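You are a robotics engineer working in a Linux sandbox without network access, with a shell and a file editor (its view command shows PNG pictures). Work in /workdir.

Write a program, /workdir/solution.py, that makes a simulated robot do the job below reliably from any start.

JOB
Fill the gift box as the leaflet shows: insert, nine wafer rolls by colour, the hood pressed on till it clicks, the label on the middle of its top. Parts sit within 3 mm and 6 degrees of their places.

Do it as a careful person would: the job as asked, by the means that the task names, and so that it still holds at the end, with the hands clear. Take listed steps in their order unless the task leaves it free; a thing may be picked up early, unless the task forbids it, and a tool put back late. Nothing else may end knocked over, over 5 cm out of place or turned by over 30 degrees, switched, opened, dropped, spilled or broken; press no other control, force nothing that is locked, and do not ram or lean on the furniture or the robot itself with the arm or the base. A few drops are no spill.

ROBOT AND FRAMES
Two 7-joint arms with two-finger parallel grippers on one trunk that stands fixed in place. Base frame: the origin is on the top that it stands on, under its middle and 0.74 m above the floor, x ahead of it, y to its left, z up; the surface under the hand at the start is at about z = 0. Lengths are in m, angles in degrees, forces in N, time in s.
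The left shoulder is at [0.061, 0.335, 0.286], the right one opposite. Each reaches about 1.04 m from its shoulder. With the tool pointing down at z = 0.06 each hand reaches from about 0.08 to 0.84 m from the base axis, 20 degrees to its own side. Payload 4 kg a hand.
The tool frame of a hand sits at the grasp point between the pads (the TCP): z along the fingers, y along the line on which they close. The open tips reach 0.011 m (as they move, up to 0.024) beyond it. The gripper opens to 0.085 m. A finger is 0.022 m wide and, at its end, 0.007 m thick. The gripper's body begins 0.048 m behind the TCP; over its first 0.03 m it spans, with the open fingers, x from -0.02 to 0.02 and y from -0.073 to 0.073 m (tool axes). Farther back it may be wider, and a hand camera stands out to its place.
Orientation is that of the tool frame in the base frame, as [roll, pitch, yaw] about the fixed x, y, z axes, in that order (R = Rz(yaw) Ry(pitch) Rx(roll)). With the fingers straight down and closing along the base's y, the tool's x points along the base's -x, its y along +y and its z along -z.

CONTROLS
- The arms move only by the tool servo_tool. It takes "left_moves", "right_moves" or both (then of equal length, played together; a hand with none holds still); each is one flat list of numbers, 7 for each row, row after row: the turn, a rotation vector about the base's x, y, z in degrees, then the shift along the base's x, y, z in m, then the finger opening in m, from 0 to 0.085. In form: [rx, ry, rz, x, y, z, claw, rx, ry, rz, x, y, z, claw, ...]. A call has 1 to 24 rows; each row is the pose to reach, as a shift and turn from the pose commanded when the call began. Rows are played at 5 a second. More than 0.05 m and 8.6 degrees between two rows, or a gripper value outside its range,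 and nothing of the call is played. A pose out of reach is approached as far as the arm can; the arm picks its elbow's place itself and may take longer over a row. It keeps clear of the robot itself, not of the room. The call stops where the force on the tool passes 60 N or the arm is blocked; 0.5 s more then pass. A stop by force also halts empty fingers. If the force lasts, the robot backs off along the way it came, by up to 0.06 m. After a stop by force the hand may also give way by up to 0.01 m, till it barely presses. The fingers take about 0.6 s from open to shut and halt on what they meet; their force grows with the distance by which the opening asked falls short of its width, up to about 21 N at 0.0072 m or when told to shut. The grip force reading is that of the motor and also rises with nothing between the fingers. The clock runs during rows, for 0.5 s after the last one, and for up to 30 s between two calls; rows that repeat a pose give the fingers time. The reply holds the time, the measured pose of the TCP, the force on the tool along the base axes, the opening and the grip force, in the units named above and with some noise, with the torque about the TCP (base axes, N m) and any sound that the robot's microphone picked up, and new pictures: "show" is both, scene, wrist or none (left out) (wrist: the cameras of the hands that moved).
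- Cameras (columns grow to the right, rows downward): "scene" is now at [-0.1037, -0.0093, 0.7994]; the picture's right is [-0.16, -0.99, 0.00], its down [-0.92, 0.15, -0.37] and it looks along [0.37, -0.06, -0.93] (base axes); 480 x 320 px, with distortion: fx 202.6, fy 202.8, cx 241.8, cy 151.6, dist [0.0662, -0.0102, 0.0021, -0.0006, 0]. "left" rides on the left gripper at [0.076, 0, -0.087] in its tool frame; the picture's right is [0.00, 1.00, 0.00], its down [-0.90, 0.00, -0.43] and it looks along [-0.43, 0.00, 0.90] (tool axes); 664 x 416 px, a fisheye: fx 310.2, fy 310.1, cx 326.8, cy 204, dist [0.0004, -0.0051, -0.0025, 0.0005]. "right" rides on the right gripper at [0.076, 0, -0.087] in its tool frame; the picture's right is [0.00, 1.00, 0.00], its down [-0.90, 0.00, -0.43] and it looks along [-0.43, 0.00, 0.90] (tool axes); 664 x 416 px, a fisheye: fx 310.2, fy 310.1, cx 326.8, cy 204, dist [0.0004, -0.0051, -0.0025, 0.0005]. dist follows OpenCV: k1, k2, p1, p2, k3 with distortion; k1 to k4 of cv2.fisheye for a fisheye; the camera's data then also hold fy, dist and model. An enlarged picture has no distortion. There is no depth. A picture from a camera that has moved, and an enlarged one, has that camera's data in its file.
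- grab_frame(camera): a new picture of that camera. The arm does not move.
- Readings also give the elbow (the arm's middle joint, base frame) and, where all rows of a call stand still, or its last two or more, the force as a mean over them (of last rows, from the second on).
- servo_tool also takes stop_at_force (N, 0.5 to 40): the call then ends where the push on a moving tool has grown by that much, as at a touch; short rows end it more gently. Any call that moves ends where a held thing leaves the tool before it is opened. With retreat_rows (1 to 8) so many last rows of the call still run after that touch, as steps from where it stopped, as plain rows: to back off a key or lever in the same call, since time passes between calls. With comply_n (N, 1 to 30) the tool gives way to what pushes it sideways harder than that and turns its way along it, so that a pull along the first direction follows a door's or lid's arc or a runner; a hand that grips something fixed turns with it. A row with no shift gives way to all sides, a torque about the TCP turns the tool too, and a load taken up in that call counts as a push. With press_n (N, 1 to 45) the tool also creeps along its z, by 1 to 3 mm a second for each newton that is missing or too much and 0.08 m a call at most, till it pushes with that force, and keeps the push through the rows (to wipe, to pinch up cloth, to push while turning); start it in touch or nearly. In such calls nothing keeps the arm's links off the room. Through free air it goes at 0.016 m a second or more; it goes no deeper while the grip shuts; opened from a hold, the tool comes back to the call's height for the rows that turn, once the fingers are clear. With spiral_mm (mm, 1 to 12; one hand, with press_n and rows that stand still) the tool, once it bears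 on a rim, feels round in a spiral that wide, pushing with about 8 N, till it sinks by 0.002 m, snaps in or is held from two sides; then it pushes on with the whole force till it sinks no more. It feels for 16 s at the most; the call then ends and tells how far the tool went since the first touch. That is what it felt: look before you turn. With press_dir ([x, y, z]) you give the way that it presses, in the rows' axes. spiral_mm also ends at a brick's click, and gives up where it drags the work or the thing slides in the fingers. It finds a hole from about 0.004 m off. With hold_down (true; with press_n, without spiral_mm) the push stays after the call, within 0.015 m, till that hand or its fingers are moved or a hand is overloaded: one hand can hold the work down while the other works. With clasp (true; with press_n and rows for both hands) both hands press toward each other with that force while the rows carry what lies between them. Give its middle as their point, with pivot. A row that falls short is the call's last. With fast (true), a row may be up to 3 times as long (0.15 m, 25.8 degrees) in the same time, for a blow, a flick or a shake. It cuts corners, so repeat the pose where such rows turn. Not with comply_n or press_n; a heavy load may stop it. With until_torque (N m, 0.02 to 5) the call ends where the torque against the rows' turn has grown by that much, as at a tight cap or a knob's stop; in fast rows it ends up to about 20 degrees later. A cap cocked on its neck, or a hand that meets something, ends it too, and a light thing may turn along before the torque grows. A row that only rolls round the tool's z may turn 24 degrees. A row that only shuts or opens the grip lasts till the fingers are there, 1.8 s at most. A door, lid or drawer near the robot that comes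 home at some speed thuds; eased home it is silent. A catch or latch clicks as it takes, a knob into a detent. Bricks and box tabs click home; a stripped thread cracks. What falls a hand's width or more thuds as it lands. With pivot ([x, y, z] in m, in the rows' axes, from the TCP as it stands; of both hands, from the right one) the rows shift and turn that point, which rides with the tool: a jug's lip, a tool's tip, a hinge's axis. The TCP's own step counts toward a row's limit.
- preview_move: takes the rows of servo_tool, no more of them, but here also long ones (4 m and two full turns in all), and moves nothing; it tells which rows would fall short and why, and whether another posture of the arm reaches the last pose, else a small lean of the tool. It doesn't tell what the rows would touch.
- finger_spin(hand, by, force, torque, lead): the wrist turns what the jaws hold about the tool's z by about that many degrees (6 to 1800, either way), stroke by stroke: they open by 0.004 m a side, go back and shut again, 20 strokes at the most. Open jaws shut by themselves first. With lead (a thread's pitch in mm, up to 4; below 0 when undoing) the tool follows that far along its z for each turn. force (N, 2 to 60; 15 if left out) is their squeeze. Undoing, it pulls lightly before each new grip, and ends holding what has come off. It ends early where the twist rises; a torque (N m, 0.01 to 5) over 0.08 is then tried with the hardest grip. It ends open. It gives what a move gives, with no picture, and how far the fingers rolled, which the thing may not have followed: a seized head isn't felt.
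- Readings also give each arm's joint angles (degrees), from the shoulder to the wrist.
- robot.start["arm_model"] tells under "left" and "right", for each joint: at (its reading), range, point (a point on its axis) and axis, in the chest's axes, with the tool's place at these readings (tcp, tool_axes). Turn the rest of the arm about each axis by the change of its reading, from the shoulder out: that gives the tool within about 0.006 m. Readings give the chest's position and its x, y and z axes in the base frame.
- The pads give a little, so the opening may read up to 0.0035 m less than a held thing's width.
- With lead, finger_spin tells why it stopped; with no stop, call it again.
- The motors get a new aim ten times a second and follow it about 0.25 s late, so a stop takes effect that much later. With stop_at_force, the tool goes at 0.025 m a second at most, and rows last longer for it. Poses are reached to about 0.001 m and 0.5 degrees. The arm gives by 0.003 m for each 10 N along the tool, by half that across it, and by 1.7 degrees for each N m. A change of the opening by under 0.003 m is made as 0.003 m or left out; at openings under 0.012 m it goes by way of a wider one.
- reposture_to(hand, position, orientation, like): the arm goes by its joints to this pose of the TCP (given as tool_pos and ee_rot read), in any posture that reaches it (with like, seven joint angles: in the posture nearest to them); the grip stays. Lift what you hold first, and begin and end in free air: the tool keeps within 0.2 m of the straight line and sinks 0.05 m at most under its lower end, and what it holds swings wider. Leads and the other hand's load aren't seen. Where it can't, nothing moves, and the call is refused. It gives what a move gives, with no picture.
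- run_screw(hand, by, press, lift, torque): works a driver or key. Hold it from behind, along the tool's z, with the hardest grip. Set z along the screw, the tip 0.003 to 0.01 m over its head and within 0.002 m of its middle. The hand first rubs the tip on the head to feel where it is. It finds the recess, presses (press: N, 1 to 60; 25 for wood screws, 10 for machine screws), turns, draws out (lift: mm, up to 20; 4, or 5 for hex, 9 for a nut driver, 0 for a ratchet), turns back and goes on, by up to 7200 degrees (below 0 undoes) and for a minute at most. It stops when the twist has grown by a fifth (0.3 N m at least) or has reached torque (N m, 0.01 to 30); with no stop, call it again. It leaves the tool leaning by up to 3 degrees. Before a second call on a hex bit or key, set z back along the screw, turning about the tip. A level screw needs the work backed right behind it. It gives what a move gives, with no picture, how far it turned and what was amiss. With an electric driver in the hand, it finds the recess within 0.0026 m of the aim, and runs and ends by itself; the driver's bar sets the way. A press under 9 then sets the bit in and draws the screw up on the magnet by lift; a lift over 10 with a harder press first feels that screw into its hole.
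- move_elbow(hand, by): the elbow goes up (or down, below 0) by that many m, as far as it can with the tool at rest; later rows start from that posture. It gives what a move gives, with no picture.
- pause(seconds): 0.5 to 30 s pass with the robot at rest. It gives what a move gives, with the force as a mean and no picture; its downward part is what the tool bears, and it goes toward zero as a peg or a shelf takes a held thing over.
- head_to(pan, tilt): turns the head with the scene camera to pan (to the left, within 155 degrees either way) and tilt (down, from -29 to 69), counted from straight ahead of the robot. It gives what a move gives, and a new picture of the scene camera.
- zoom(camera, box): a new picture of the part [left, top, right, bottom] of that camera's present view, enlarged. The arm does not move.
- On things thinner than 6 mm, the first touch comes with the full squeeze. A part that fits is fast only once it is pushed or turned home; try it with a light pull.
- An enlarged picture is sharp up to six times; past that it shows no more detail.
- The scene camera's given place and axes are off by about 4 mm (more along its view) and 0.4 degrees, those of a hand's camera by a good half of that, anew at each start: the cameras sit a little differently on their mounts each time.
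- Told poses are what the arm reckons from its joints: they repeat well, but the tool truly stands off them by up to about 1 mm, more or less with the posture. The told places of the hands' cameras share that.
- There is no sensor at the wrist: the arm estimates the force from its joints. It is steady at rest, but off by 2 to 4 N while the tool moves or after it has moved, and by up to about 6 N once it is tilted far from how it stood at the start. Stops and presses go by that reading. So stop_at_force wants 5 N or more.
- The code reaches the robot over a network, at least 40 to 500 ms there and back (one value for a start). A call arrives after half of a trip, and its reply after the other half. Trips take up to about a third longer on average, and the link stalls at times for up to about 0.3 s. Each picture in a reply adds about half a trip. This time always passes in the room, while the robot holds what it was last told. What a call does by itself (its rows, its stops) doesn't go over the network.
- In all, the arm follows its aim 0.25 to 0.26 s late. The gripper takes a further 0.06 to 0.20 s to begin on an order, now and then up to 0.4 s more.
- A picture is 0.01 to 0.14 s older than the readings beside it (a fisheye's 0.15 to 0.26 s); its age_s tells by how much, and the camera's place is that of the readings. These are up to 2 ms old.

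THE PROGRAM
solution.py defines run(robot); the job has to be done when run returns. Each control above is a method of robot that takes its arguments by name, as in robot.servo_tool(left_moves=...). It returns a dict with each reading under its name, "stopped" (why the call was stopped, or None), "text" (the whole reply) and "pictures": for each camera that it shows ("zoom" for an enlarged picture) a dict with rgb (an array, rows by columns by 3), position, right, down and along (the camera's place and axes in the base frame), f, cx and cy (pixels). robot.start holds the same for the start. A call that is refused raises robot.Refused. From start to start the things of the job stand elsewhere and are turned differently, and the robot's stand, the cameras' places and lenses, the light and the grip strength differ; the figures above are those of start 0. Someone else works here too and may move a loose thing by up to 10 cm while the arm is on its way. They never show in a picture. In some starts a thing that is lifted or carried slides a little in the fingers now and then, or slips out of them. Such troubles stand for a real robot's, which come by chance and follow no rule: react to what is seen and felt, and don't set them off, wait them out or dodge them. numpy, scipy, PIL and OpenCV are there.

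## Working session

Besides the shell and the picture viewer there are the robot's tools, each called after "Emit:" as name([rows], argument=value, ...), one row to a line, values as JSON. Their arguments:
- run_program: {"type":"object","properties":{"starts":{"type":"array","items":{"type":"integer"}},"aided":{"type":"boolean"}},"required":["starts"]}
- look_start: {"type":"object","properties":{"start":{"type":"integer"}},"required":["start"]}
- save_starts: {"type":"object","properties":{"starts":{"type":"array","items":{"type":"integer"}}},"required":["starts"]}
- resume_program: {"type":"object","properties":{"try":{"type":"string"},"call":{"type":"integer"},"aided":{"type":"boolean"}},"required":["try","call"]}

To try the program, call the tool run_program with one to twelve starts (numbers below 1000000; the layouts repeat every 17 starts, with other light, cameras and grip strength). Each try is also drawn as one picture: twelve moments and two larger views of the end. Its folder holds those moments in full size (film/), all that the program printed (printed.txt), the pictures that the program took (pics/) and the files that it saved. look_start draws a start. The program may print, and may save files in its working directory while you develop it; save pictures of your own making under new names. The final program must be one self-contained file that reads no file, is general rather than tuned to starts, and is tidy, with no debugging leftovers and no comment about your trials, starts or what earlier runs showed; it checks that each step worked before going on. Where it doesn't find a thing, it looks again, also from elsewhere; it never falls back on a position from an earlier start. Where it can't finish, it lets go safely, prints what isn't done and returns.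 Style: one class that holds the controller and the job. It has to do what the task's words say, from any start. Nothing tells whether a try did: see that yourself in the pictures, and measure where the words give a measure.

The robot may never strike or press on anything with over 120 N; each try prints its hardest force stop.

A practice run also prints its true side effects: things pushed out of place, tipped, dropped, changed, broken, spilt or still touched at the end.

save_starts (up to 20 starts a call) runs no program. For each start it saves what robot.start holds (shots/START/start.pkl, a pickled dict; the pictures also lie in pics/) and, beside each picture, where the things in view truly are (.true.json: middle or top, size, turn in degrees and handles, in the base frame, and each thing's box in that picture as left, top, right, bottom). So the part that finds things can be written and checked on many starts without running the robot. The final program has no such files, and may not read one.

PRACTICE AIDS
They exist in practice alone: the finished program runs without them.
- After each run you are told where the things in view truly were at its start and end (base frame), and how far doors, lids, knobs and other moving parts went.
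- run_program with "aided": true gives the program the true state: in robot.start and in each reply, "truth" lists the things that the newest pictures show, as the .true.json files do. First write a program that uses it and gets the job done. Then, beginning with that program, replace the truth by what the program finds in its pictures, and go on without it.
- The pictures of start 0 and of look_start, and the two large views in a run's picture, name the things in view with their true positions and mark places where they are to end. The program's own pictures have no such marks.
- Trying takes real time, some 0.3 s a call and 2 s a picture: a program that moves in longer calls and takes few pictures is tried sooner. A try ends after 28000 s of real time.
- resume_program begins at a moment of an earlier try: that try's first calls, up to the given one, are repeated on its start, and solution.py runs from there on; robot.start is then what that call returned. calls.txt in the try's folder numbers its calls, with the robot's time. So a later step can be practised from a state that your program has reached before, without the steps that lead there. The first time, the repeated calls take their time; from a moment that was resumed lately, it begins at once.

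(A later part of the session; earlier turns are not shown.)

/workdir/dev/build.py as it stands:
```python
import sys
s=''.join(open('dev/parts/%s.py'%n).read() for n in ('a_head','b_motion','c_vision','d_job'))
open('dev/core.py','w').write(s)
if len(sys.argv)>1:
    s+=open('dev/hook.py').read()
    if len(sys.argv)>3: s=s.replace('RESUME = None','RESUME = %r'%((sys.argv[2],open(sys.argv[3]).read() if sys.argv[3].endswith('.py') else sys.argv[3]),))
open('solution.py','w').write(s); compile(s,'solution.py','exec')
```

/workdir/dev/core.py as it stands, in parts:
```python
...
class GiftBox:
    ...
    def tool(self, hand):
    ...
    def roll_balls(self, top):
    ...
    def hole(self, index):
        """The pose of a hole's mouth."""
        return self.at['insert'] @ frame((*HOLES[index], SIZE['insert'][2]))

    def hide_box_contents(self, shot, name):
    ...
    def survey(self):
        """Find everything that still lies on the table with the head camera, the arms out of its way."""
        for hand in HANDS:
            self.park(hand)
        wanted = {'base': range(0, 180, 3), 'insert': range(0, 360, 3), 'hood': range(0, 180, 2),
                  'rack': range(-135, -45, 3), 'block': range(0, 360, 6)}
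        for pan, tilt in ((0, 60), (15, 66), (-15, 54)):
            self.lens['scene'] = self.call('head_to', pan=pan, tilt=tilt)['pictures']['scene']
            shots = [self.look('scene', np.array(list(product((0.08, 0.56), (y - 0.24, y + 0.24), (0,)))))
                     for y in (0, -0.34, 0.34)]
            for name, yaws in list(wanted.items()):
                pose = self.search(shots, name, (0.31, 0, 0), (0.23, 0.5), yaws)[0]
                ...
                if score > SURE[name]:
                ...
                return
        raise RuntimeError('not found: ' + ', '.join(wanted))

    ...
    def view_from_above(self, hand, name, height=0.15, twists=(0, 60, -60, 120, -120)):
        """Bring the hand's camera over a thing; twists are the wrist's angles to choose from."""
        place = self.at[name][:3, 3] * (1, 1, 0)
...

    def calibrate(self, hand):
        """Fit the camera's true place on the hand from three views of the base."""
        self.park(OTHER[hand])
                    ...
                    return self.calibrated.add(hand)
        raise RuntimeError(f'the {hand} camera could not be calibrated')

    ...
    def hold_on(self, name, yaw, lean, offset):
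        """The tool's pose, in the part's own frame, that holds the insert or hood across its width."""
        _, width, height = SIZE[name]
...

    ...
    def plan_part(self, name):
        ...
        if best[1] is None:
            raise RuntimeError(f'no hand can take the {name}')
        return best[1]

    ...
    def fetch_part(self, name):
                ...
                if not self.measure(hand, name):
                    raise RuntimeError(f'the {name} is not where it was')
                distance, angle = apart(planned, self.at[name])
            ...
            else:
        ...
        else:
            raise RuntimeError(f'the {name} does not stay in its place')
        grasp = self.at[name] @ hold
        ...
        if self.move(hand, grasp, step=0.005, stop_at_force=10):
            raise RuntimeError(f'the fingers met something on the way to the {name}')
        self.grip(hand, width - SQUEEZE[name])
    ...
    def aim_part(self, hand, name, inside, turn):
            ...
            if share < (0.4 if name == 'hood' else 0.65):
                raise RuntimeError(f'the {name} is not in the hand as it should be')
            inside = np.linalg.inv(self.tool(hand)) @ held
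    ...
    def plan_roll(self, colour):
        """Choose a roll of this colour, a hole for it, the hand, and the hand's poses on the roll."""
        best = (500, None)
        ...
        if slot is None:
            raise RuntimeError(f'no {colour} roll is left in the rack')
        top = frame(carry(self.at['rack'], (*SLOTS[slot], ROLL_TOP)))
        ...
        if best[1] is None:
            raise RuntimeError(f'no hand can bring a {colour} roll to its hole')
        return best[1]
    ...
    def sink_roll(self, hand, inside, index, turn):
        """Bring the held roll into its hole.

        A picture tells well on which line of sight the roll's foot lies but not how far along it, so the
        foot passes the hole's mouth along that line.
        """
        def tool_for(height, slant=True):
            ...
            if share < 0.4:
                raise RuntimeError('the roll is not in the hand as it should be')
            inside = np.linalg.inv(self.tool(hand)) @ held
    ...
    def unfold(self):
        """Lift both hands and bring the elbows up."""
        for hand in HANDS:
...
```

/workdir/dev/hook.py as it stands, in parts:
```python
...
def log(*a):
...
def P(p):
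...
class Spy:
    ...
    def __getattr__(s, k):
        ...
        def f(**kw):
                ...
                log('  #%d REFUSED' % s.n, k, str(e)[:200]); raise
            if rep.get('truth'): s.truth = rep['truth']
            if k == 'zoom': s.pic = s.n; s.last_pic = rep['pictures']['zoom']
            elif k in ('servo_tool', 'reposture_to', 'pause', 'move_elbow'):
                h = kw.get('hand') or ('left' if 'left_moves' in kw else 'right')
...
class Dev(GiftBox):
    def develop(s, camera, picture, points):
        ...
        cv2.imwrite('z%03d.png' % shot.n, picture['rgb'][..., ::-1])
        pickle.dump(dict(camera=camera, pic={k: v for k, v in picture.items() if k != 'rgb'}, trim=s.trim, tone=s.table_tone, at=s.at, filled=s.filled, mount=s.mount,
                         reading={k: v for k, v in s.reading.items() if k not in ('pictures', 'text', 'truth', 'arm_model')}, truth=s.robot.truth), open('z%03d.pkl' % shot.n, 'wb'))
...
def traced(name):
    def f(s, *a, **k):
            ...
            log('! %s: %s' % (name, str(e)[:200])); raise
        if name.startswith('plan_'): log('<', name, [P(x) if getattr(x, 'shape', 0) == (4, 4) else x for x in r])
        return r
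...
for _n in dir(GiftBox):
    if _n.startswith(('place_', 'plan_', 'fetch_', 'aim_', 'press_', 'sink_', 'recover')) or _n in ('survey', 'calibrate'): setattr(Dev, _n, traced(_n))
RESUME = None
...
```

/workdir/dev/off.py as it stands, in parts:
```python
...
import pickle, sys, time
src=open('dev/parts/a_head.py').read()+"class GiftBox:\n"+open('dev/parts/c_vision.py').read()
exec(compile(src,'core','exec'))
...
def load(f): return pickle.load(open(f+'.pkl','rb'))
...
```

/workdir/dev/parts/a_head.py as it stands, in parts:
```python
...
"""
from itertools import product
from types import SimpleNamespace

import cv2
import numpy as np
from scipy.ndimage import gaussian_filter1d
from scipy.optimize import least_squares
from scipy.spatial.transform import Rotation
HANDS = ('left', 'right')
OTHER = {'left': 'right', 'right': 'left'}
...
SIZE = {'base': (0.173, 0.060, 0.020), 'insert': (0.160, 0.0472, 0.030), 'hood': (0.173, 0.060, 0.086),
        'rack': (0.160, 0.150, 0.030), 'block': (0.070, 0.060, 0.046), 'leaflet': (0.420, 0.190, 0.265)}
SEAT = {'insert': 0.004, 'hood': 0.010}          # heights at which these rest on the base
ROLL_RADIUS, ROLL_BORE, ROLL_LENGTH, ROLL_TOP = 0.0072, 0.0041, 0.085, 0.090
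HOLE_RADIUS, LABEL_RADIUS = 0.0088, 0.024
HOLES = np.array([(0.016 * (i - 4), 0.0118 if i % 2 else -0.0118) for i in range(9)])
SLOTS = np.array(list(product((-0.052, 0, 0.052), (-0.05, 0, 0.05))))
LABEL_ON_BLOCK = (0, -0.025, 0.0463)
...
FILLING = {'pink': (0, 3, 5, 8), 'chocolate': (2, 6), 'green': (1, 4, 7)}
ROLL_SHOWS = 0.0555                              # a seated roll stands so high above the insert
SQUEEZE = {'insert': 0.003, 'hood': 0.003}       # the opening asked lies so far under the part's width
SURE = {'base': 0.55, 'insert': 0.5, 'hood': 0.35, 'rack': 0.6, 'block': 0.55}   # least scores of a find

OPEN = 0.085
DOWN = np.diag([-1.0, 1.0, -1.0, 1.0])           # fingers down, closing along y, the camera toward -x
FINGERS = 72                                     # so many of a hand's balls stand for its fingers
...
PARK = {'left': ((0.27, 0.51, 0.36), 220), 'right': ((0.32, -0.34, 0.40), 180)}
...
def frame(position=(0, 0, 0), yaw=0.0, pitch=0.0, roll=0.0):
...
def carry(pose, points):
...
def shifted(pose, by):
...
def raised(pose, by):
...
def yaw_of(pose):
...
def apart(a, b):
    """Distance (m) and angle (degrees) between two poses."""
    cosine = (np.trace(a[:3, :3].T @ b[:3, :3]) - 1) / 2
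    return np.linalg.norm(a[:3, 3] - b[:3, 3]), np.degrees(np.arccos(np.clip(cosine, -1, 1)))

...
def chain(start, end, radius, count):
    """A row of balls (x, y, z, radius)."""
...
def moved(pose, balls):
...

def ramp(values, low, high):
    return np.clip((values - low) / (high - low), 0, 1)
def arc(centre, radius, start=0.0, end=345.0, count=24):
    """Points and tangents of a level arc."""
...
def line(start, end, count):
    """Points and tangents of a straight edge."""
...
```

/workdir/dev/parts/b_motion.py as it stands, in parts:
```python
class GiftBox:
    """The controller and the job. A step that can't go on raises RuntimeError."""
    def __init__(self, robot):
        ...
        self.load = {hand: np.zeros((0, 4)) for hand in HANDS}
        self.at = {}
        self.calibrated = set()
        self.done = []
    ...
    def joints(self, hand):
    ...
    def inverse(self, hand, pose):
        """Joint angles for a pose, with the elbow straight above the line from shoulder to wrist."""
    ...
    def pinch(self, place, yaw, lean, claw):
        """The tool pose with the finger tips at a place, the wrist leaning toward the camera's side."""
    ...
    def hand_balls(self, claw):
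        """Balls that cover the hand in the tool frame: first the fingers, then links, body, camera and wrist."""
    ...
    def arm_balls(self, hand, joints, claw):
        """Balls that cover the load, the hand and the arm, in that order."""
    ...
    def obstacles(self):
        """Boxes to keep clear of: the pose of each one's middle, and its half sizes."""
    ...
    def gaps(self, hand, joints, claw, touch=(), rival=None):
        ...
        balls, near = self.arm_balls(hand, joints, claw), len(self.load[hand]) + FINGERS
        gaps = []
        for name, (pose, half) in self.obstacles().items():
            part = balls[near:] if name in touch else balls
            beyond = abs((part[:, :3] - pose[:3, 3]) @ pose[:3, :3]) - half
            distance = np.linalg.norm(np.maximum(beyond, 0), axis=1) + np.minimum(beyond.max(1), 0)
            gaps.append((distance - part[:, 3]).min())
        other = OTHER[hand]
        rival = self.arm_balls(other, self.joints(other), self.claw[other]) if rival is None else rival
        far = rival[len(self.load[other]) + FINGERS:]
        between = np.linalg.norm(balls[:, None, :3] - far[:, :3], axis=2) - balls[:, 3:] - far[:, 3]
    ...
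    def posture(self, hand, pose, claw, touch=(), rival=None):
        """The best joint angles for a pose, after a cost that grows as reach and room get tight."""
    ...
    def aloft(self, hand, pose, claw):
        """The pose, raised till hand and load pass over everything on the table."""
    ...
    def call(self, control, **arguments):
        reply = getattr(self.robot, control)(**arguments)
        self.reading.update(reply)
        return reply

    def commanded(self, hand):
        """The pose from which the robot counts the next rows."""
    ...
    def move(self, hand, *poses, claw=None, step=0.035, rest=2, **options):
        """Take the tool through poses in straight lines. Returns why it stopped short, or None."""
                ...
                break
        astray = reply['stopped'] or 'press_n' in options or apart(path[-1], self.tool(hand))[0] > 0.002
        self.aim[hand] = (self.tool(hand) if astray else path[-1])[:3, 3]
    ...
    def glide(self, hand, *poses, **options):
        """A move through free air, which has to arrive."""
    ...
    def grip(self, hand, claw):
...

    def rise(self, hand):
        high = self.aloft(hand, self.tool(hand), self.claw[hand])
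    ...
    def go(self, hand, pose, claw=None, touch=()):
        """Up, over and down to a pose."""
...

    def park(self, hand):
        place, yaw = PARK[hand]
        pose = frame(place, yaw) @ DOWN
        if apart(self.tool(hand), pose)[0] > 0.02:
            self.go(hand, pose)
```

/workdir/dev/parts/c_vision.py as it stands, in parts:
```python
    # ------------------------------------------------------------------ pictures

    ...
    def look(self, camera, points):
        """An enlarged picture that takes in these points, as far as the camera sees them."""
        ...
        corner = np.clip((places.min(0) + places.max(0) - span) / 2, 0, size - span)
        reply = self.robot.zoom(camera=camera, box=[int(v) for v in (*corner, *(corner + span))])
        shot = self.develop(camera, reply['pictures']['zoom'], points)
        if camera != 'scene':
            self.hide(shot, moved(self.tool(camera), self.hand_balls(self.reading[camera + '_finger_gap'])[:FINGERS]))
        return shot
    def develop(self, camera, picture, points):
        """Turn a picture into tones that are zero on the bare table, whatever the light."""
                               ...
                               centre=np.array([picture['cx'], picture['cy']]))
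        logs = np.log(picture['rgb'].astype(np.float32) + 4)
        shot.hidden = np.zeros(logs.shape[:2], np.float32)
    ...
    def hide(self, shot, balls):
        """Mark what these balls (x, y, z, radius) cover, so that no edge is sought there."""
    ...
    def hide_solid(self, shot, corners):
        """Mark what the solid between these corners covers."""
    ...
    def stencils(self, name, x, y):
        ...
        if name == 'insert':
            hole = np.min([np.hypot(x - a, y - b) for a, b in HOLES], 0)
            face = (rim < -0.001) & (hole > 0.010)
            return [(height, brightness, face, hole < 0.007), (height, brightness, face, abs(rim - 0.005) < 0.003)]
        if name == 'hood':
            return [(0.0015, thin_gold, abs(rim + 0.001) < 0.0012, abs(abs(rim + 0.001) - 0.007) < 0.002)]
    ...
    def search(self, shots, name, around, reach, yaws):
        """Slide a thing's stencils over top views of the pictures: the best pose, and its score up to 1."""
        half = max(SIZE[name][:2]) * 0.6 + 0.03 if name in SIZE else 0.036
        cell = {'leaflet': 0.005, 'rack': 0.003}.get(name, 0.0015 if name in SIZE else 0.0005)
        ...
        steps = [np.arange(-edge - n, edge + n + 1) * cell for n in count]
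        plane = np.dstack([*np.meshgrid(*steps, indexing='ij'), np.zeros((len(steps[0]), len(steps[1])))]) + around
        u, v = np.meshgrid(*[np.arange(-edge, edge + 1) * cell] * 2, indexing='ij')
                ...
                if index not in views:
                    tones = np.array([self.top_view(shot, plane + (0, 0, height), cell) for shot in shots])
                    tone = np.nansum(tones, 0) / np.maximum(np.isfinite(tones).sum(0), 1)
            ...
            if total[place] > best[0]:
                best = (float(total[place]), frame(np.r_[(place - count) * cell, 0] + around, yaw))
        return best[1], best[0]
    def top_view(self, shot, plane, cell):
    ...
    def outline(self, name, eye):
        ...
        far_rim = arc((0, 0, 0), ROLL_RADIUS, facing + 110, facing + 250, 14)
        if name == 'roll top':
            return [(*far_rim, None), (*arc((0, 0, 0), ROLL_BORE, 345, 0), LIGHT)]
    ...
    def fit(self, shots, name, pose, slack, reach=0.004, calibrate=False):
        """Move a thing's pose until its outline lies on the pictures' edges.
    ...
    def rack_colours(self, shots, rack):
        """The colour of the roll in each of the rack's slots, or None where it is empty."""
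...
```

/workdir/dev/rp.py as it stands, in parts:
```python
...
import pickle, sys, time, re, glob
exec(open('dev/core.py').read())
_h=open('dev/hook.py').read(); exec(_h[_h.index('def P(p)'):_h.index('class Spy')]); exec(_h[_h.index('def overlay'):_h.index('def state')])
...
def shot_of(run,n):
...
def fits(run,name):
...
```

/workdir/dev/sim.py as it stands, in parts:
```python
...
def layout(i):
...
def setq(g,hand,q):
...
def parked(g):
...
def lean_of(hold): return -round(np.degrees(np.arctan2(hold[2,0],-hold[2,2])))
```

View /tmp/m.png

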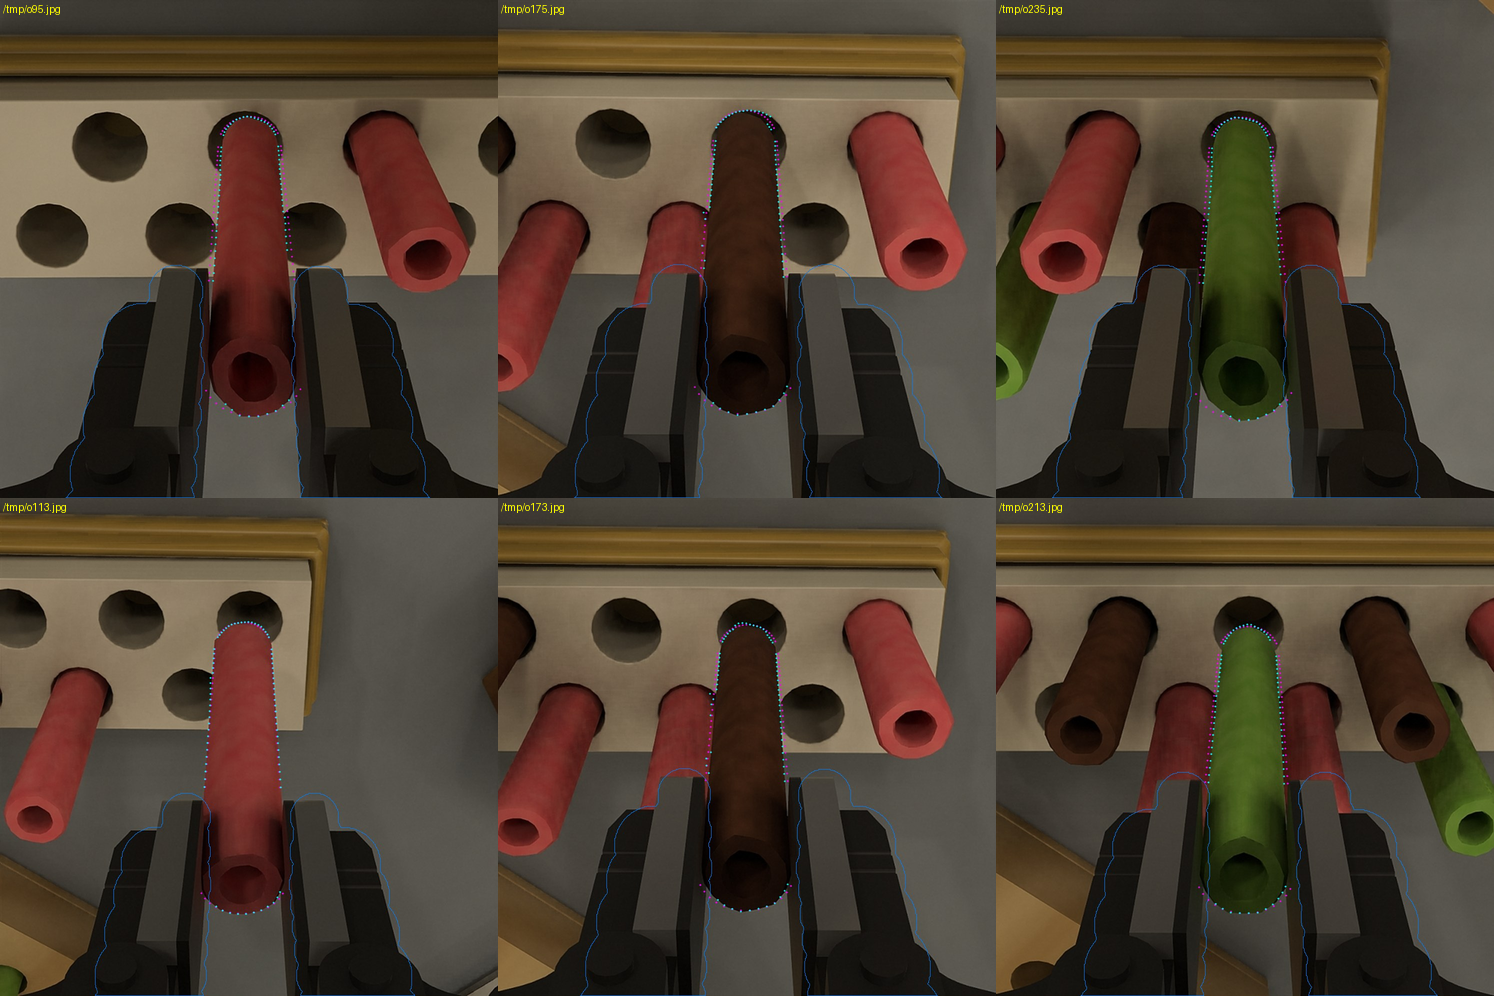

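```bash
cd /workdir && cat > /tmp/t.py <<'E'
exec(open('dev/rp.py').read())
run='runs/018_start1'
for f in sorted(glob.glob(run+'/z*.pkl')):
    n=int(f[-7:-4]); d=pickle.load(open(f,'rb'))
    if d['camera']=='scene' or (n>140 and n<240): continue
    rd=d['reading']; c=d['camera']; r,p,y=rd[c+'_ee_rot']; T=frame(rd[c+'_tool_pos'],y,p,r)
    print(n,c,'yaw %4.0f'%y,'cam in tool',carry(np.linalg.inv(T),d['pic']['position'])*1000,'mount',d['mount'][c][:3,3]*1000, 'world diff',(np.array(d['pic']['position'])-(T@d['mount'][c])[:3,3])*1000, {k:v for k,v in d['pic'].items() if k in('age_s',)})
E
python /tmp/t.py
```

```text
20 left yaw  -64 cam in tool [ 76.055  -0.039 -86.533] mount [ 75.6  -0.4 -86.7] world diff [-0.122 -0.567 -0.168] {'age_s': 0.195}
23 left yaw   56 cam in tool [ 75.744   0.264 -86.8  ] mount [ 75.6  -0.4 -86.7] world diff [ 0.633 -0.246  0.101] {'age_s': 0.196}
26 left yaw  176 cam in tool [ 75.459  -0.253 -86.9  ] mount [ 75.6  -0.4 -86.7] world diff [0.15  0.138 0.199] {'age_s': 0.205}
31 right yaw   39 cam in tool [ 74.717   0.546 -86.831] mount [ 76.147  -1.233 -86.833] world diff [ 0.025 -2.282  0.   ] {'age_s': 0.206}
34 right yaw  159 cam in tool [ 75.795  -0.714 -86.7  ] mount [ 76.147  -1.233 -86.833] world diff [ 0.512  0.363 -0.133] {'age_s': 0.2}
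37 right yaw  -80 cam in tool [ 76.903   0.606 -86.632] mount [ 76.147  -1.233 -86.833] world diff [-1.688 -1.052 -0.192] {'age_s': 0.212}
40 right yaw   86 cam in tool [ 74.761  -0.206 -86.9  ] mount [ 76.147  -1.233 -86.833] world diff [ 0.933 -1.451  0.065] {'age_s': 0.206}
42 right yaw   86 cam in tool [ 74.741  -0.376 -87.099] mount [ 76.147  -1.233 -86.833] world diff [ 0.765 -1.458  0.265] {'age_s': 0.222}
50 right yaw   41 cam in tool [ 74.817   0.607 -86.672] mount [ 76.147  -1.233 -86.833] world diff [ 0.192 -2.261 -0.17 ] {'age_s': 0.214}
57 right yaw   41 cam in tool [ 74.539   0.488 -86.7  ] mount [ 76.147  -1.233 -86.833] world diff [-0.099 -2.351 -0.162] {'age_s': 0.219}
60 right yaw    2 cam in tool [ 75.149   1.088 -86.897] mount [ 76.147  -1.233 -86.833] world diff [-0.916 -2.354  0.065] {'age_s': 0.228}
64 right yaw   15 cam in tool [ 75.194   1.064 -86.706] mount [ 76.147  -1.233 -86.833] world diff [-0.337 -2.467  0.007] {'age_s': 0.213}
73 right yaw  -49 cam in tool [ 76.326   0.982 -86.782] mount [ 76.147  -1.233 -86.833] world diff [-1.559 -1.583 -0.099] {'age_s': 0.207}
75 right yaw  -49 cam in tool [ 76.267   1.033 -86.901] mount [ 76.147  -1.233 -86.833] world diff [-1.625 -1.585  0.037] {'age_s': 0.225}
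80 right yaw  -49 cam in tool [ 76.269   0.742 -86.762] mount [ 76.147  -1.233 -86.833] world diff [-1.415 -1.382 -0.094] {'age_s': 0.2}
84 right yaw  -75 cam in tool [ 76.44    0.974 -86.734] mount [ 76.147  -1.233 -86.833] world diff [-2.05  -0.869 -0.1  ] {'age_s': 0.201}
93 right yaw  -49 cam in tool [ 76.084   1.027 -86.811] mount [ 76.147  -1.233 -86.833] world diff [-1.757 -1.424 -0.008] {'age_s': 0.201}
95 right yaw  -50 cam in tool [ 76.453   0.908 -86.846] mount [ 76.147  -1.233 -86.833] world diff [-1.438 -1.615  0.026] {'age_s': 0.228}
100 right yaw  -49 cam in tool [ 76.245   0.864 -86.55 ] mount [ 76.147  -1.233 -86.833] world diff [-1.524 -1.447 -0.274] {'age_s': 0.203}
104 right yaw   15 cam in tool [ 74.834   1.085 -86.812] mount [ 76.147  -1.233 -86.833] world diff [-0.644 -2.58   0.169] {'age_s': 0.217}
113 right yaw  131 cam in tool [ 75.301  -0.915 -86.87 ] mount [ 76.147  -1.233 -86.833] world diff [ 0.786 -0.42   0.151] {'age_s': 0.226}
115 right yaw  131 cam in tool [ 75.004  -0.968 -86.48 ] mount [ 76.147  -1.233 -86.833] world diff [ 0.971 -0.716 -0.214] {'age_s': 0.213}
120 right yaw  131 cam in tool [ 75.347  -1.074 -86.622] mount [ 76.147  -1.233 -86.833] world diff [ 0.657 -0.515 -0.115] {'age_s': 0.222}
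124 right yaw    0 cam in tool [ 75.358   1.305 -86.73 ] mount [ 76.147  -1.233 -86.833] world diff [-0.782 -2.543  0.012] {'age_s': 0.214}
133 right yaw  131 cam in tool [ 75.046  -1.075 -86.889] mount [ 76.147  -1.233 -86.833] world diff [ 0.824 -0.717  0.214] {'age_s': 0.204}
135 right yaw  131 cam in tool [ 75.231  -0.966 -86.808] mount [ 76.147  -1.233 -86.833] world diff [ 0.796 -0.518  0.091] {'age_s': 0.227}
140 right yaw  131 cam in tool [ 75.145  -0.587 -86.961] mount [ 76.147  -1.233 -86.833] world diff [ 1.124 -0.317  0.269] {'age_s': 0.212}
240 right yaw  -50 cam in tool [ 76.683   0.84  -87.004] mount [ 76.147  -1.233 -86.833] world diff [-1.238 -1.746  0.18 ] {'age_s': 0.219}
245 left yaw  109 cam in tool [ 75.589  -0.063 -86.832] mount [ 75.6  -0.4 -86.7] world diff [0.322 0.1   0.132] {'age_s': 0.19}
247 left yaw  110 cam in tool [ 75.54    0.35  -86.805] mount [ 75.6  -0.4 -86.7] world diff [0.727 0.194 0.106] {'age_s': 0.212}
255 left yaw   40 cam in tool [ 75.632  -0.061 -86.937] mount [ 75.6  -0.4 -86.7] world diff [ 0.242 -0.238  0.239] {'age_s': 0.194}
258 left yaw   40 cam in tool [ 75.788   0.283 -86.891] mount [ 75.6  -0.4 -86.7] world diff [ 0.582 -0.402  0.193] {'age_s': 0.21}
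263 left yaw   40 cam in tool [ 75.873   0.337 -86.691] mount [ 75.6  -0.4 -86.7] world diff [ 0.684 -0.387 -0.007] {'age_s': 0.19}
```

```bash
cd /workdir && python - <<'E'
p='dev/parts/c_vision.py'; s=open(p).read()
s=s.replace("""        logs = np.log(picture""","""        if camera in HANDS:
            shot.told[:3, 3] = (self.tool(camera) @ self.mount[camera])[:3, 3]
        logs = np.log(picture""")
open(p,'w').write(s)
E
python dev/build.py
cat > /tmp/t.py <<'E'
exec(open('dev/rp.py').read())
run='runs/018_start1'; cols=['pink']*8+['chocolate']*4+['green']*6; trim={}
for hand,ns in (('left',(20,23,26)),('right',(31,34,37))):
    gs=[shot_of(run,n) for n in ns]; g=gs[0][0]
    p,sh=g.fit([s for _,s in gs],'base',frame((.293,-.139,0),40),(0.005, 0.005, 0, 0, 0, 3), 0.007, True); trim[hand]=g.trim[hand]
    print(hand,sh,P(p),P(g.trim[hand]), 'axes',[round(apart(s.told,g.tool(hand)@g.mount[hand])[1],2) for g,s in gs])
for k,((n,_,sh,res,guess),c) in enumerate(zip(fits(run,'roll'),cols)):
    g,s=shot_of(run,n); g.trim.update(trim)
    if k%2: continue
    p,share=g.fit([s],c,guess,(0.0005, 0.001, 0.002, 1, 3, 0), 0.003)
    d=np.linalg.inv(guess)@p
    g.hide(s,g.roll_balls(p)); g.hide_box_contents(s,'insert'); q,sq=g.fit([s],'insert',g.at['insert'],(0.003, 0.003, 0.0005, 0, 0, 1.5))
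    print(n,c,'%.2f -> %.2f'%(sh,share),P(d),'foot',(carry(d,(0,0,-.085))-(0,0,-.085))*1000,P(q),round(sq,2))
E
python /tmp/t.py
```

```text
left 0.9259259259259259 [293.1 -138.6 0.0|0.0 0.0 40.3] [2.7 -0.5 -8.0|-0.1 0.0 -0.0] axes [np.float64(0.07), np.float64(0.11), np.float64(0.03)]
right 0.9925925925925926 [292.3 -139.5 0.0|0.0 0.0 40.1] [0.1 -2.0 -2.8|-0.6 0.1 -0.0] axes [np.float64(0.1), np.float64(0.08), np.float64(0.14)]
73 pink 0.98 -> 0.97 [-0.1 -0.8 -1.6|0.1 -0.9 -0.0] foot [ 1.196 -0.696 -1.564] [293.4 -139.8 4.4|0.2 -0.1 -139.3] 1.0
93 pink 0.61 -> 0.97 [-0.0 -0.5 -0.4|-0.0 -0.6 0.0] foot [ 0.916 -0.542 -0.347] [293.0 -139.9 4.5|0.2 -0.1 -139.3] 1.0
113 pink 0.97 -> 0.97 [-0.2 -0.6 -3.7|-0.1 -0.7 0.0] foot [ 0.828 -0.718 -3.716] [292.2 -139.1 4.3|0.2 -0.1 -139.3] 1.0
133 pink 0.92 -> 0.90 [-0.1 -0.9 -2.0|0.0 -0.3 -0.0] foot [ 0.247 -0.867 -1.965] [291.7 -139.0 4.3|0.2 -0.1 -139.3] 1.0
153 chocolate 0.65 -> 0.78 [-0.2 -0.6 -2.3|0.7 -0.2 -0.0] foot [ 0.084  0.525 -2.305] [292.1 -139.2 4.3|0.2 -0.1 -139.3] 1.0
173 chocolate 0.56 -> 0.78 [-0.2 -0.6 -2.7|0.5 -0.2 -0.0] foot [ 0.084  0.099 -2.668] [292.6 -139.2 4.3|0.2 -0.1 -139.5] 1.0
193 green 0.72 -> 0.99 [-0.1 -0.3 -0.3|-0.3 -0.8 0.0] foot [ 1.121 -0.731 -0.284] [293.4 -139.9 4.3|0.2 -0.1 -139.8] 0.98
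213 green 0.66 -> 0.94 [-0.2 -0.4 -2.3|0.8 -0.3 -0.0] foot [ 0.148  0.765 -2.298] [292.6 -139.2 4.1|0.2 -0.1 -139.5] 1.0
233 green 0.69 -> 0.96 [-0.0 -0.4 -0.3|-0.1 -0.9 0.0] foot [ 1.36  -0.58  -0.338] [293.1 -140.3 4.4|0.2 -0.1 -139.7] 0.99
```

```bash
cd /workdir && cat > /tmp/t.py <<'E'
import sys
src=open('dev/rp.py').read().replace("exec(open('dev/core.py').read())","exec(open('dev/core.py').read().replace('(0.003, 0.004), 3','(0.003, ROT), 3'))")
exec(src)
run='runs/018_start1'
for ROT in (0.004,0.002,0.001,0.0005,0):
    trim={}; print('ROT',ROT)
    for hand,ns in (('left',(20,23,26)),('right',(31,34,37))):
        gs=[shot_of(run,n) for n in ns]; g=gs[0][0]
        p,sh=g.fit([s for _,s in gs],'base',frame((.293,-.139,0),40),(0.005, 0.005, 0, 0, 0, 3), 0.007, True); trim[hand]=g.trim[hand]
        print(' ',hand,round(sh,2),P(p),P(g.trim[hand]))
    out=[]
    for n in (57,73,93,113,133,153,193,213):
        g,s=shot_of(run,n); g.trim.update(trim); g.hide_box_contents(s,'insert')
        q,sq=g.fit([s],'insert',frame((.2925,-.1395,.004),-139.4),(0.003, 0.003, 0.003, 0, 0, 1.5)); out.append(P(q).split('|')[0])
    print('  ',*out)
E
python /tmp/t.py
```

```text
ROT 0.004
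  left 0.93 [293.1 -138.6 0.0|0.0 0.0 40.3] [2.7 -0.5 -8.0|-0.1 0.0 -0.0]
  right 0.99 [292.3 -139.5 0.0|0.0 0.0 40.1] [0.1 -2.0 -2.8|-0.6 0.1 -0.0]
   [293.2 -138.9 4.8 [293.3 -139.7 4.3 [292.9 -139.7 4.4 [292.1 -138.9 4.3 [291.6 -138.8 4.5 [292.0 -139.0 4.4 [293.3 -139.8 4.4 [292.5 -139.2 4.0
ROT 0.002
  left 0.93 [293.1 -138.6 0.0|0.0 0.0 40.3] [2.7 -0.3 -8.0|-0.0 -0.0 -0.0]
  right 1.0 [292.3 -139.5 0.0|0.0 0.0 40.1] [0.5 -1.4 -2.8|-0.4 0.1 0.0]
   [293.2 -139.1 4.8 [293.2 -139.7 4.4 [292.8 -139.7 4.4 [292.2 -138.9 4.4 [291.7 -138.9 4.5 [292.1 -139.1 4.4 [293.2 -139.7 4.4 [292.6 -139.2 4.0
ROT 0.001
  left 0.93 [293.1 -138.6 0.0|0.0 0.0 40.3] [2.7 -0.1 -8.0|-0.0 -0.0 -0.0]
  right 0.87 [292.1 -139.6 0.0|0.0 0.0 40.1] [0.7 0.1 -2.8|-0.1 0.0 -0.0]
   [293.0 -139.2 4.5 [293.1 -139.6 4.4 [292.6 -139.5 4.3 [292.3 -139.1 4.4 [291.9 -139.0 4.4 [292.2 -139.2 4.4 [293.1 -139.7 4.5 [292.7 -139.3 4.1
ROT 0.0005
  left 0.93 [293.1 -138.6 0.0|0.0 0.0 40.3] [2.7 -0.1 -8.0|-0.0 -0.0 -0.0]
  right 0.87 [292.1 -139.6 0.0|0.0 0.0 40.1] [0.7 0.3 -2.8|-0.0 0.0 -0.0]
   [293.0 -139.2 4.5 [293.1 -139.6 4.4 [292.6 -139.5 4.3 [292.3 -139.1 4.3 [292.0 -139.0 4.4 [292.3 -139.2 4.4 [293.1 -139.6 4.5 [292.8 -139.3 4.1
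ROT 0
  left 0.93 [293.1 -138.6 0.0|0.0 0.0 40.3] [2.7 -0.0 -8.0|-0.0 0.0 0.0]
  right 0.87 [292.1 -139.6 0.0|0.0 0.0 40.1] [0.7 0.3 -2.8|-0.0 0.0 -0.0]
   [293.0 -139.2 4.5 [293.1 -139.6 4.4 [292.6 -139.5 4.3 [292.4 -139.1 4.3 [292.0 -139.0 4.4 [292.3 -139.2 4.4 [293.1 -139.6 4.4 [292.8 -139.3 4.1
```

```bash
cd /workdir && python - <<'E'
p='dev/parts/a_head.py'; s=open(p).read()
s=s.replace("from itertools import product\n","from contextlib import suppress\nfrom itertools import product\n")
s=s.replace("import numpy as np\n","import numpy as np\nfrom numpy.linalg import inv, norm\n")
s=s.replace("SQUEEZE = {'insert': 0.003, 'hood': 0.003}       # the opening asked lies so far under the part's width\n",
"SQUEEZE = 0.003                                  # the opening asked lies so far under a part's width\nLABEL_TILT = 20                                  # the held label meets the hood at this angle\n")
open(p,'w').write(s)

p='dev/parts/b_motion.py'; s=open(p).read()
s=s.replace("""        self.at = {}
""","""        self.held = dict.fromkeys(HANDS)
        self.clicked = False
        self.at = {}
""")
s=s.replace("""        for name, (pose, half) in self.obstacles().items():
            part = balls[near:] if name in touch else balls
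            beyond = abs((part[:, :3] - pose[:3, 3]) @ pose[:3, :3]) - half
            distance = np.linalg.norm(np.maximum(beyond, 0), axis=1) + np.minimum(beyond.max(1), 0)
            gaps.append((distance - part[:, 3]).min())
""","""        for name, box in self.obstacles().items():
            gaps.append(clearance(balls[near:] if name in touch else balls, *box))
""")
s=s.replace("        gaps = []\n        for name, box in self.obstacles().items():\n            gaps.append(clearance(balls[near:] if name in touch else balls, *box))\n",
"        gaps = [clearance(balls[near:] if name in touch else balls, *box) for name, box in self.obstacles().items()]\n")
s=s.replace("far = rival[len(self.load[other]) + FINGERS:]","far = rival[len(self.load[other])::2]")
s=s.replace("""        self.reading.update(reply)
        return reply""","""        self.reading.update(reply)
        self.clicked |= any(text.startswith('heard') and ('snap' in text or 'click' in text)
                            for text in reply['text'].splitlines())
        return reply""")
s=s.replace("apart(path[-1], self.tool(hand))[0] > 0.002","apart(path[-1], self.tool(hand))[0] > 0.0012")
s=s.replace("""    def rise(self, hand):""","""    def press(self, hand, spot, force):
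        \"\"\"Press straight down with the shut fingers, and come away again. Returns how far below spot they got.\"\"\"
        self.glide(hand, raised(spot, 0.004), step=0.01)
        self.move(hand, rest=8, press_n=force, press_dir=[0, 0, -1])
        depth = spot[2, 3] - self.tool(hand)[2, 3]
        self.move(hand, raised(self.tool(hand), 0.008 + 0.0007 * force), step=0.005, rest=1)
        return depth

    def rise(self, hand):""")
s=s.replace("""    def park(self, hand):""","""    def parked(self, hand):
        \"\"\"Balls that cover the arm in its parking place.\"\"\"
        return self.arm_balls(hand, self.inverse(hand, frame(*PARK[hand]) @ DOWN)[0], OPEN)

    def park(self, hand):""")
s=s.replace("""        place, yaw = PARK[hand]
        pose = frame(place, yaw) @ DOWN
""","""        pose = frame(*PARK[hand]) @ DOWN
""")
s=s.replace("np.linalg.inv(","inv(").replace("np.linalg.norm(","norm(")
open(p,'w').write(s)

p='dev/parts/a_head.py'; s=open(p).read()
s=s.replace('''def ramp(''','''def clearance(balls, pose, half):
    """The least distance between these balls and a box with this middle and these half sizes."""
    beyond = abs((balls[:, :3] - pose[:3, 3]) @ pose[:3, :3]) - half
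    return (norm(np.maximum(beyond, 0), axis=1) + np.minimum(beyond.max(1), 0) - balls[:, 3]).min()


def ramp(''')
s=s.replace("np.linalg.norm(","norm(")
open(p,'w').write(s)

p='dev/parts/c_vision.py'; s=open(p).read()
s=s.replace("np.linalg.inv(","inv(").replace("np.linalg.norm(","norm(").replace("(0.003, 0.004), 3","(0.003, 0.002), 3")
s=s.replace("reply = self.robot.zoom(camera=camera, box=","reply = self.call('zoom', camera=camera, box=")
s=s.replace("""            hole = np.min([np.hypot(x - a, y - b) for a, b in HOLES], 0)
            face = (rim < -0.001) & (hole > 0.010)
            return [(height, brightness, face, hole < 0.007), (height, brightness, face, abs(rim - 0.005) < 0.003)]
""","""            holes = np.array([np.hypot(x - a, y - b) for a, b in HOLES])
            face = (rim < -0.001) & (holes.min(0) > 0.010)
            layers = [(height, brightness, face, low) for low in (holes.min(0) < 0.007, abs(rim - 0.005) < 0.003)]
            for kind, indices in FILLING.items():
                if self.filled >= set(indices):
                    tops = abs(holes[list(indices)].min(0) - 0.006) < 0.0015
                    layers.append((height + ROLL_SHOWS - 0.003, colour(kind), tops, abs(rim - 0.015) < 0.01))
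            return layers
""")
s=s.replace("""        \"\"\"Slide a thing's stencils over top views of the pictures: the best pose, and its score up to 1.\"\"\"
""","""        \"\"\"Slide a thing's stencils over the plane of the pose around: the best pose, and its score up to 1.\"\"\"
""")
s=s.replace("np.zeros((len(steps[0]), len(steps[1])))]) + around","np.zeros((len(steps[0]), len(steps[1])))])")
s=s.replace("""                    tones = np.array([self.top_view(shot, plane + (0, 0, height), cell) for shot in shots])""",
"""                    layer = carry(around, plane + (0, 0, height))
                    tones = np.array([self.top_view(shot, layer, cell) for shot in shots])""")
s=s.replace("frame(np.r_[(place - count) * cell, 0] + around, yaw))","around @ frame(np.r_[(place - count) * cell, 0], yaw))")
open(p,'w').write(s)
E
cat > dev/parts/d_job.py <<'E'

    # ------------------------------------------------------------------ knowing where things are

    def corners(self, name, pose, margin=0.0):
        length, width, height = SIZE[name]
        return carry(pose, list(product((-length / 2 - margin, length / 2 + margin), (-width / 2 - margin, width / 2 + margin),
                                        (0, 0.02 if name == 'hood' else height))))

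    def balls(self, name):
        """Balls that cover a thing that can be carried, in its own frame. A roll's origin is its top."""
        if name in FILLING:
            return chain((0, 0, -0.002), (0, 0, 0.008 - ROLL_LENGTH), 0.0088, 14)
        if name == 'label':
            return np.c_[arc((0, 0, 0), LABEL_RADIUS - 0.003, 0, 330, 12)[0], np.full(12, 0.003)]
        length, width, height = SIZE[name]
        radius = min(width, height) / 2
        return np.concatenate([chain((radius / 2 - length / 2, y, z), (length / 2 - radius / 2, y, z), radius, 12)
                               for y in {radius - width / 2, width / 2 - radius} for z in {radius, height - radius}])

    def hole(self, index):
        """The pose of a hole's mouth."""
        return self.at['insert'] @ frame((*HOLES[index], SIZE['insert'][2]))

    def note(self, name, pose):
        """Note where a thing is; what has been put together moves as one."""
        joined = ['base'] + [part for part in SEAT if part in self.done]
        if name in joined and name in self.at:
            change = pose @ inv(self.at[name])
            self.at.update({part: change @ self.at[part] for part in joined})
        self.at[name] = pose

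    def survey(self):
        """Find the things with the head camera, the arms out of its way."""
        for hand in HANDS:
            self.park(hand)
        wanted = {'base': range(0, 180, 3), 'insert': range(0, 360, 3), 'hood': range(0, 180, 2),
                  'rack': range(-135, -45, 3), 'block': range(0, 360, 6)}
        for step, hidden in (('insert', 'base'), ('hood', 'hood')):
            if step in self.done:
                del wanted[hidden]
        for pan, tilt in ((0, 60), (15, 66), (-15, 54)):
            self.lens['scene'] = self.call('head_to', pan=pan, tilt=tilt)['pictures']['scene']
            shots = [self.look('scene', np.array(list(product((0.08, 0.56), (y - 0.24, y + 0.24), (0,)))))
                     for y in (0, -0.34, 0.34)]
            for name, yaws in list(wanted.items()):
                pose = self.search(shots, name, frame((0.31, 0, SEAT[name] if name in self.done else 0)), (0.23, 0.5), yaws)[0]
                close = self.look('scene', self.corners(name, pose, 0.04))
                pose, score = self.search([close], name, pose, 0.01, range(-4, 5))
                if score > self.sure(name):
                    self.note(name, pose)
                    del wanted[name]
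                    if name == 'rack':
                        self.stock = self.rack_colours([close], pose)
            if 'leaflet' not in self.at:
                shot = self.look('scene', np.array(list(product((0.35, 0.8), (-0.45, 0.45), (0,)))))
                self.at['leaflet'] = self.search([shot], 'leaflet', frame((0.62, 0, 0)), (0.2, 0.3), range(-123, -56, 3))[0]
            if not wanted:
                return
        raise RuntimeError('not found: ' + ', '.join(wanted))

    def sure(self, name):
        """The least score at which a thing counts as found; rolls and hood hide much of the insert."""
        return SURE[name] * (0.5 if name == 'insert' and self.filled else 1)

    def fit_insert(self, shot, pose, slack):
        """Fit the insert's outline where the rolls in it leave it in view."""
        view = SimpleNamespace(**{**vars(shot), 'hidden': shot.hidden.copy()})
        for index in self.filled:
            shaft = chain((*HOLES[index], 0.042), (*HOLES[index], 0.086), 0.0105, 9)
            self.hide(view, moved(pose, shaft))
        return self.fit([view], 'insert', pose, slack)

    def measure(self, hand, name, shot=None, wide=True):
        """Measure a standing thing from where the hand is, seeking it all around if it has been moved."""
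        guess = self.at[name]
        level = frame(guess[:3, 3], yaw_of(guess))
        for reach, turn in ((0.03, 12), (0.13, 180 if name in ('insert', 'block') else 90))[:1 + wide]:
            if shot is None or reach > 0.1:
                shot = self.look(hand, self.corners(name, guess, reach - 0.005))
            pose, score = self.search([shot], name, level, reach, range(-turn, turn + 1, 2 if name == 'hood' else 3))
            if score < 0.8 * self.sure(name):
                continue
            share, slack = 1, (0.005, 0.005, 0, 0, 0, 3)
            if name == 'rack':
                self.stock = self.rack_colours([shot], pose)
            elif name == 'insert':
                pose, share = self.fit_insert(shot, pose, slack)
            elif hand in self.calibrated:
                pose, share = self.fit([shot], name, pose, slack)
            if share > 0.45:
                return self.note(name, pose)
        raise RuntimeError(f'the {name} is not where it was')

    def measure_box(self, hand, shot):
        """Measure the box in a picture. Returns whether it was still about where it was thought to be."""
        before = self.at['base']
        if 'insert' not in self.done:
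            self.measure(hand, 'base', shot)
        else:
            pose, share = self.fit_insert(shot, self.at['insert'], (0.003, 0.003, 0.0003, 0, 0, 1.5))
            if share > 0.6:
                self.note('insert', pose)
            else:
                self.measure(hand, 'insert', shot)
        distance, angle = apart(before, self.at['base'])
        return distance < 0.012 and angle < 8

    def view_from_above(self, hand, name, height=0.15, twists=(0, 60, -60, 120, -120)):
        """Bring the hand's camera over a thing; twists are the wrist's angles to choose from."""
        self.park(OTHER[hand])
        place = self.at[name][:3, 3] * (1, 1, 0)
        heading = np.degrees(np.arctan2(*(place - self.arm[hand].shoulder)[1::-1]))
        views = [frame(place + (0, 0, z), heading + 180 + turn) @ DOWN
                 for z in (height, height + 0.07) for turn in twists]
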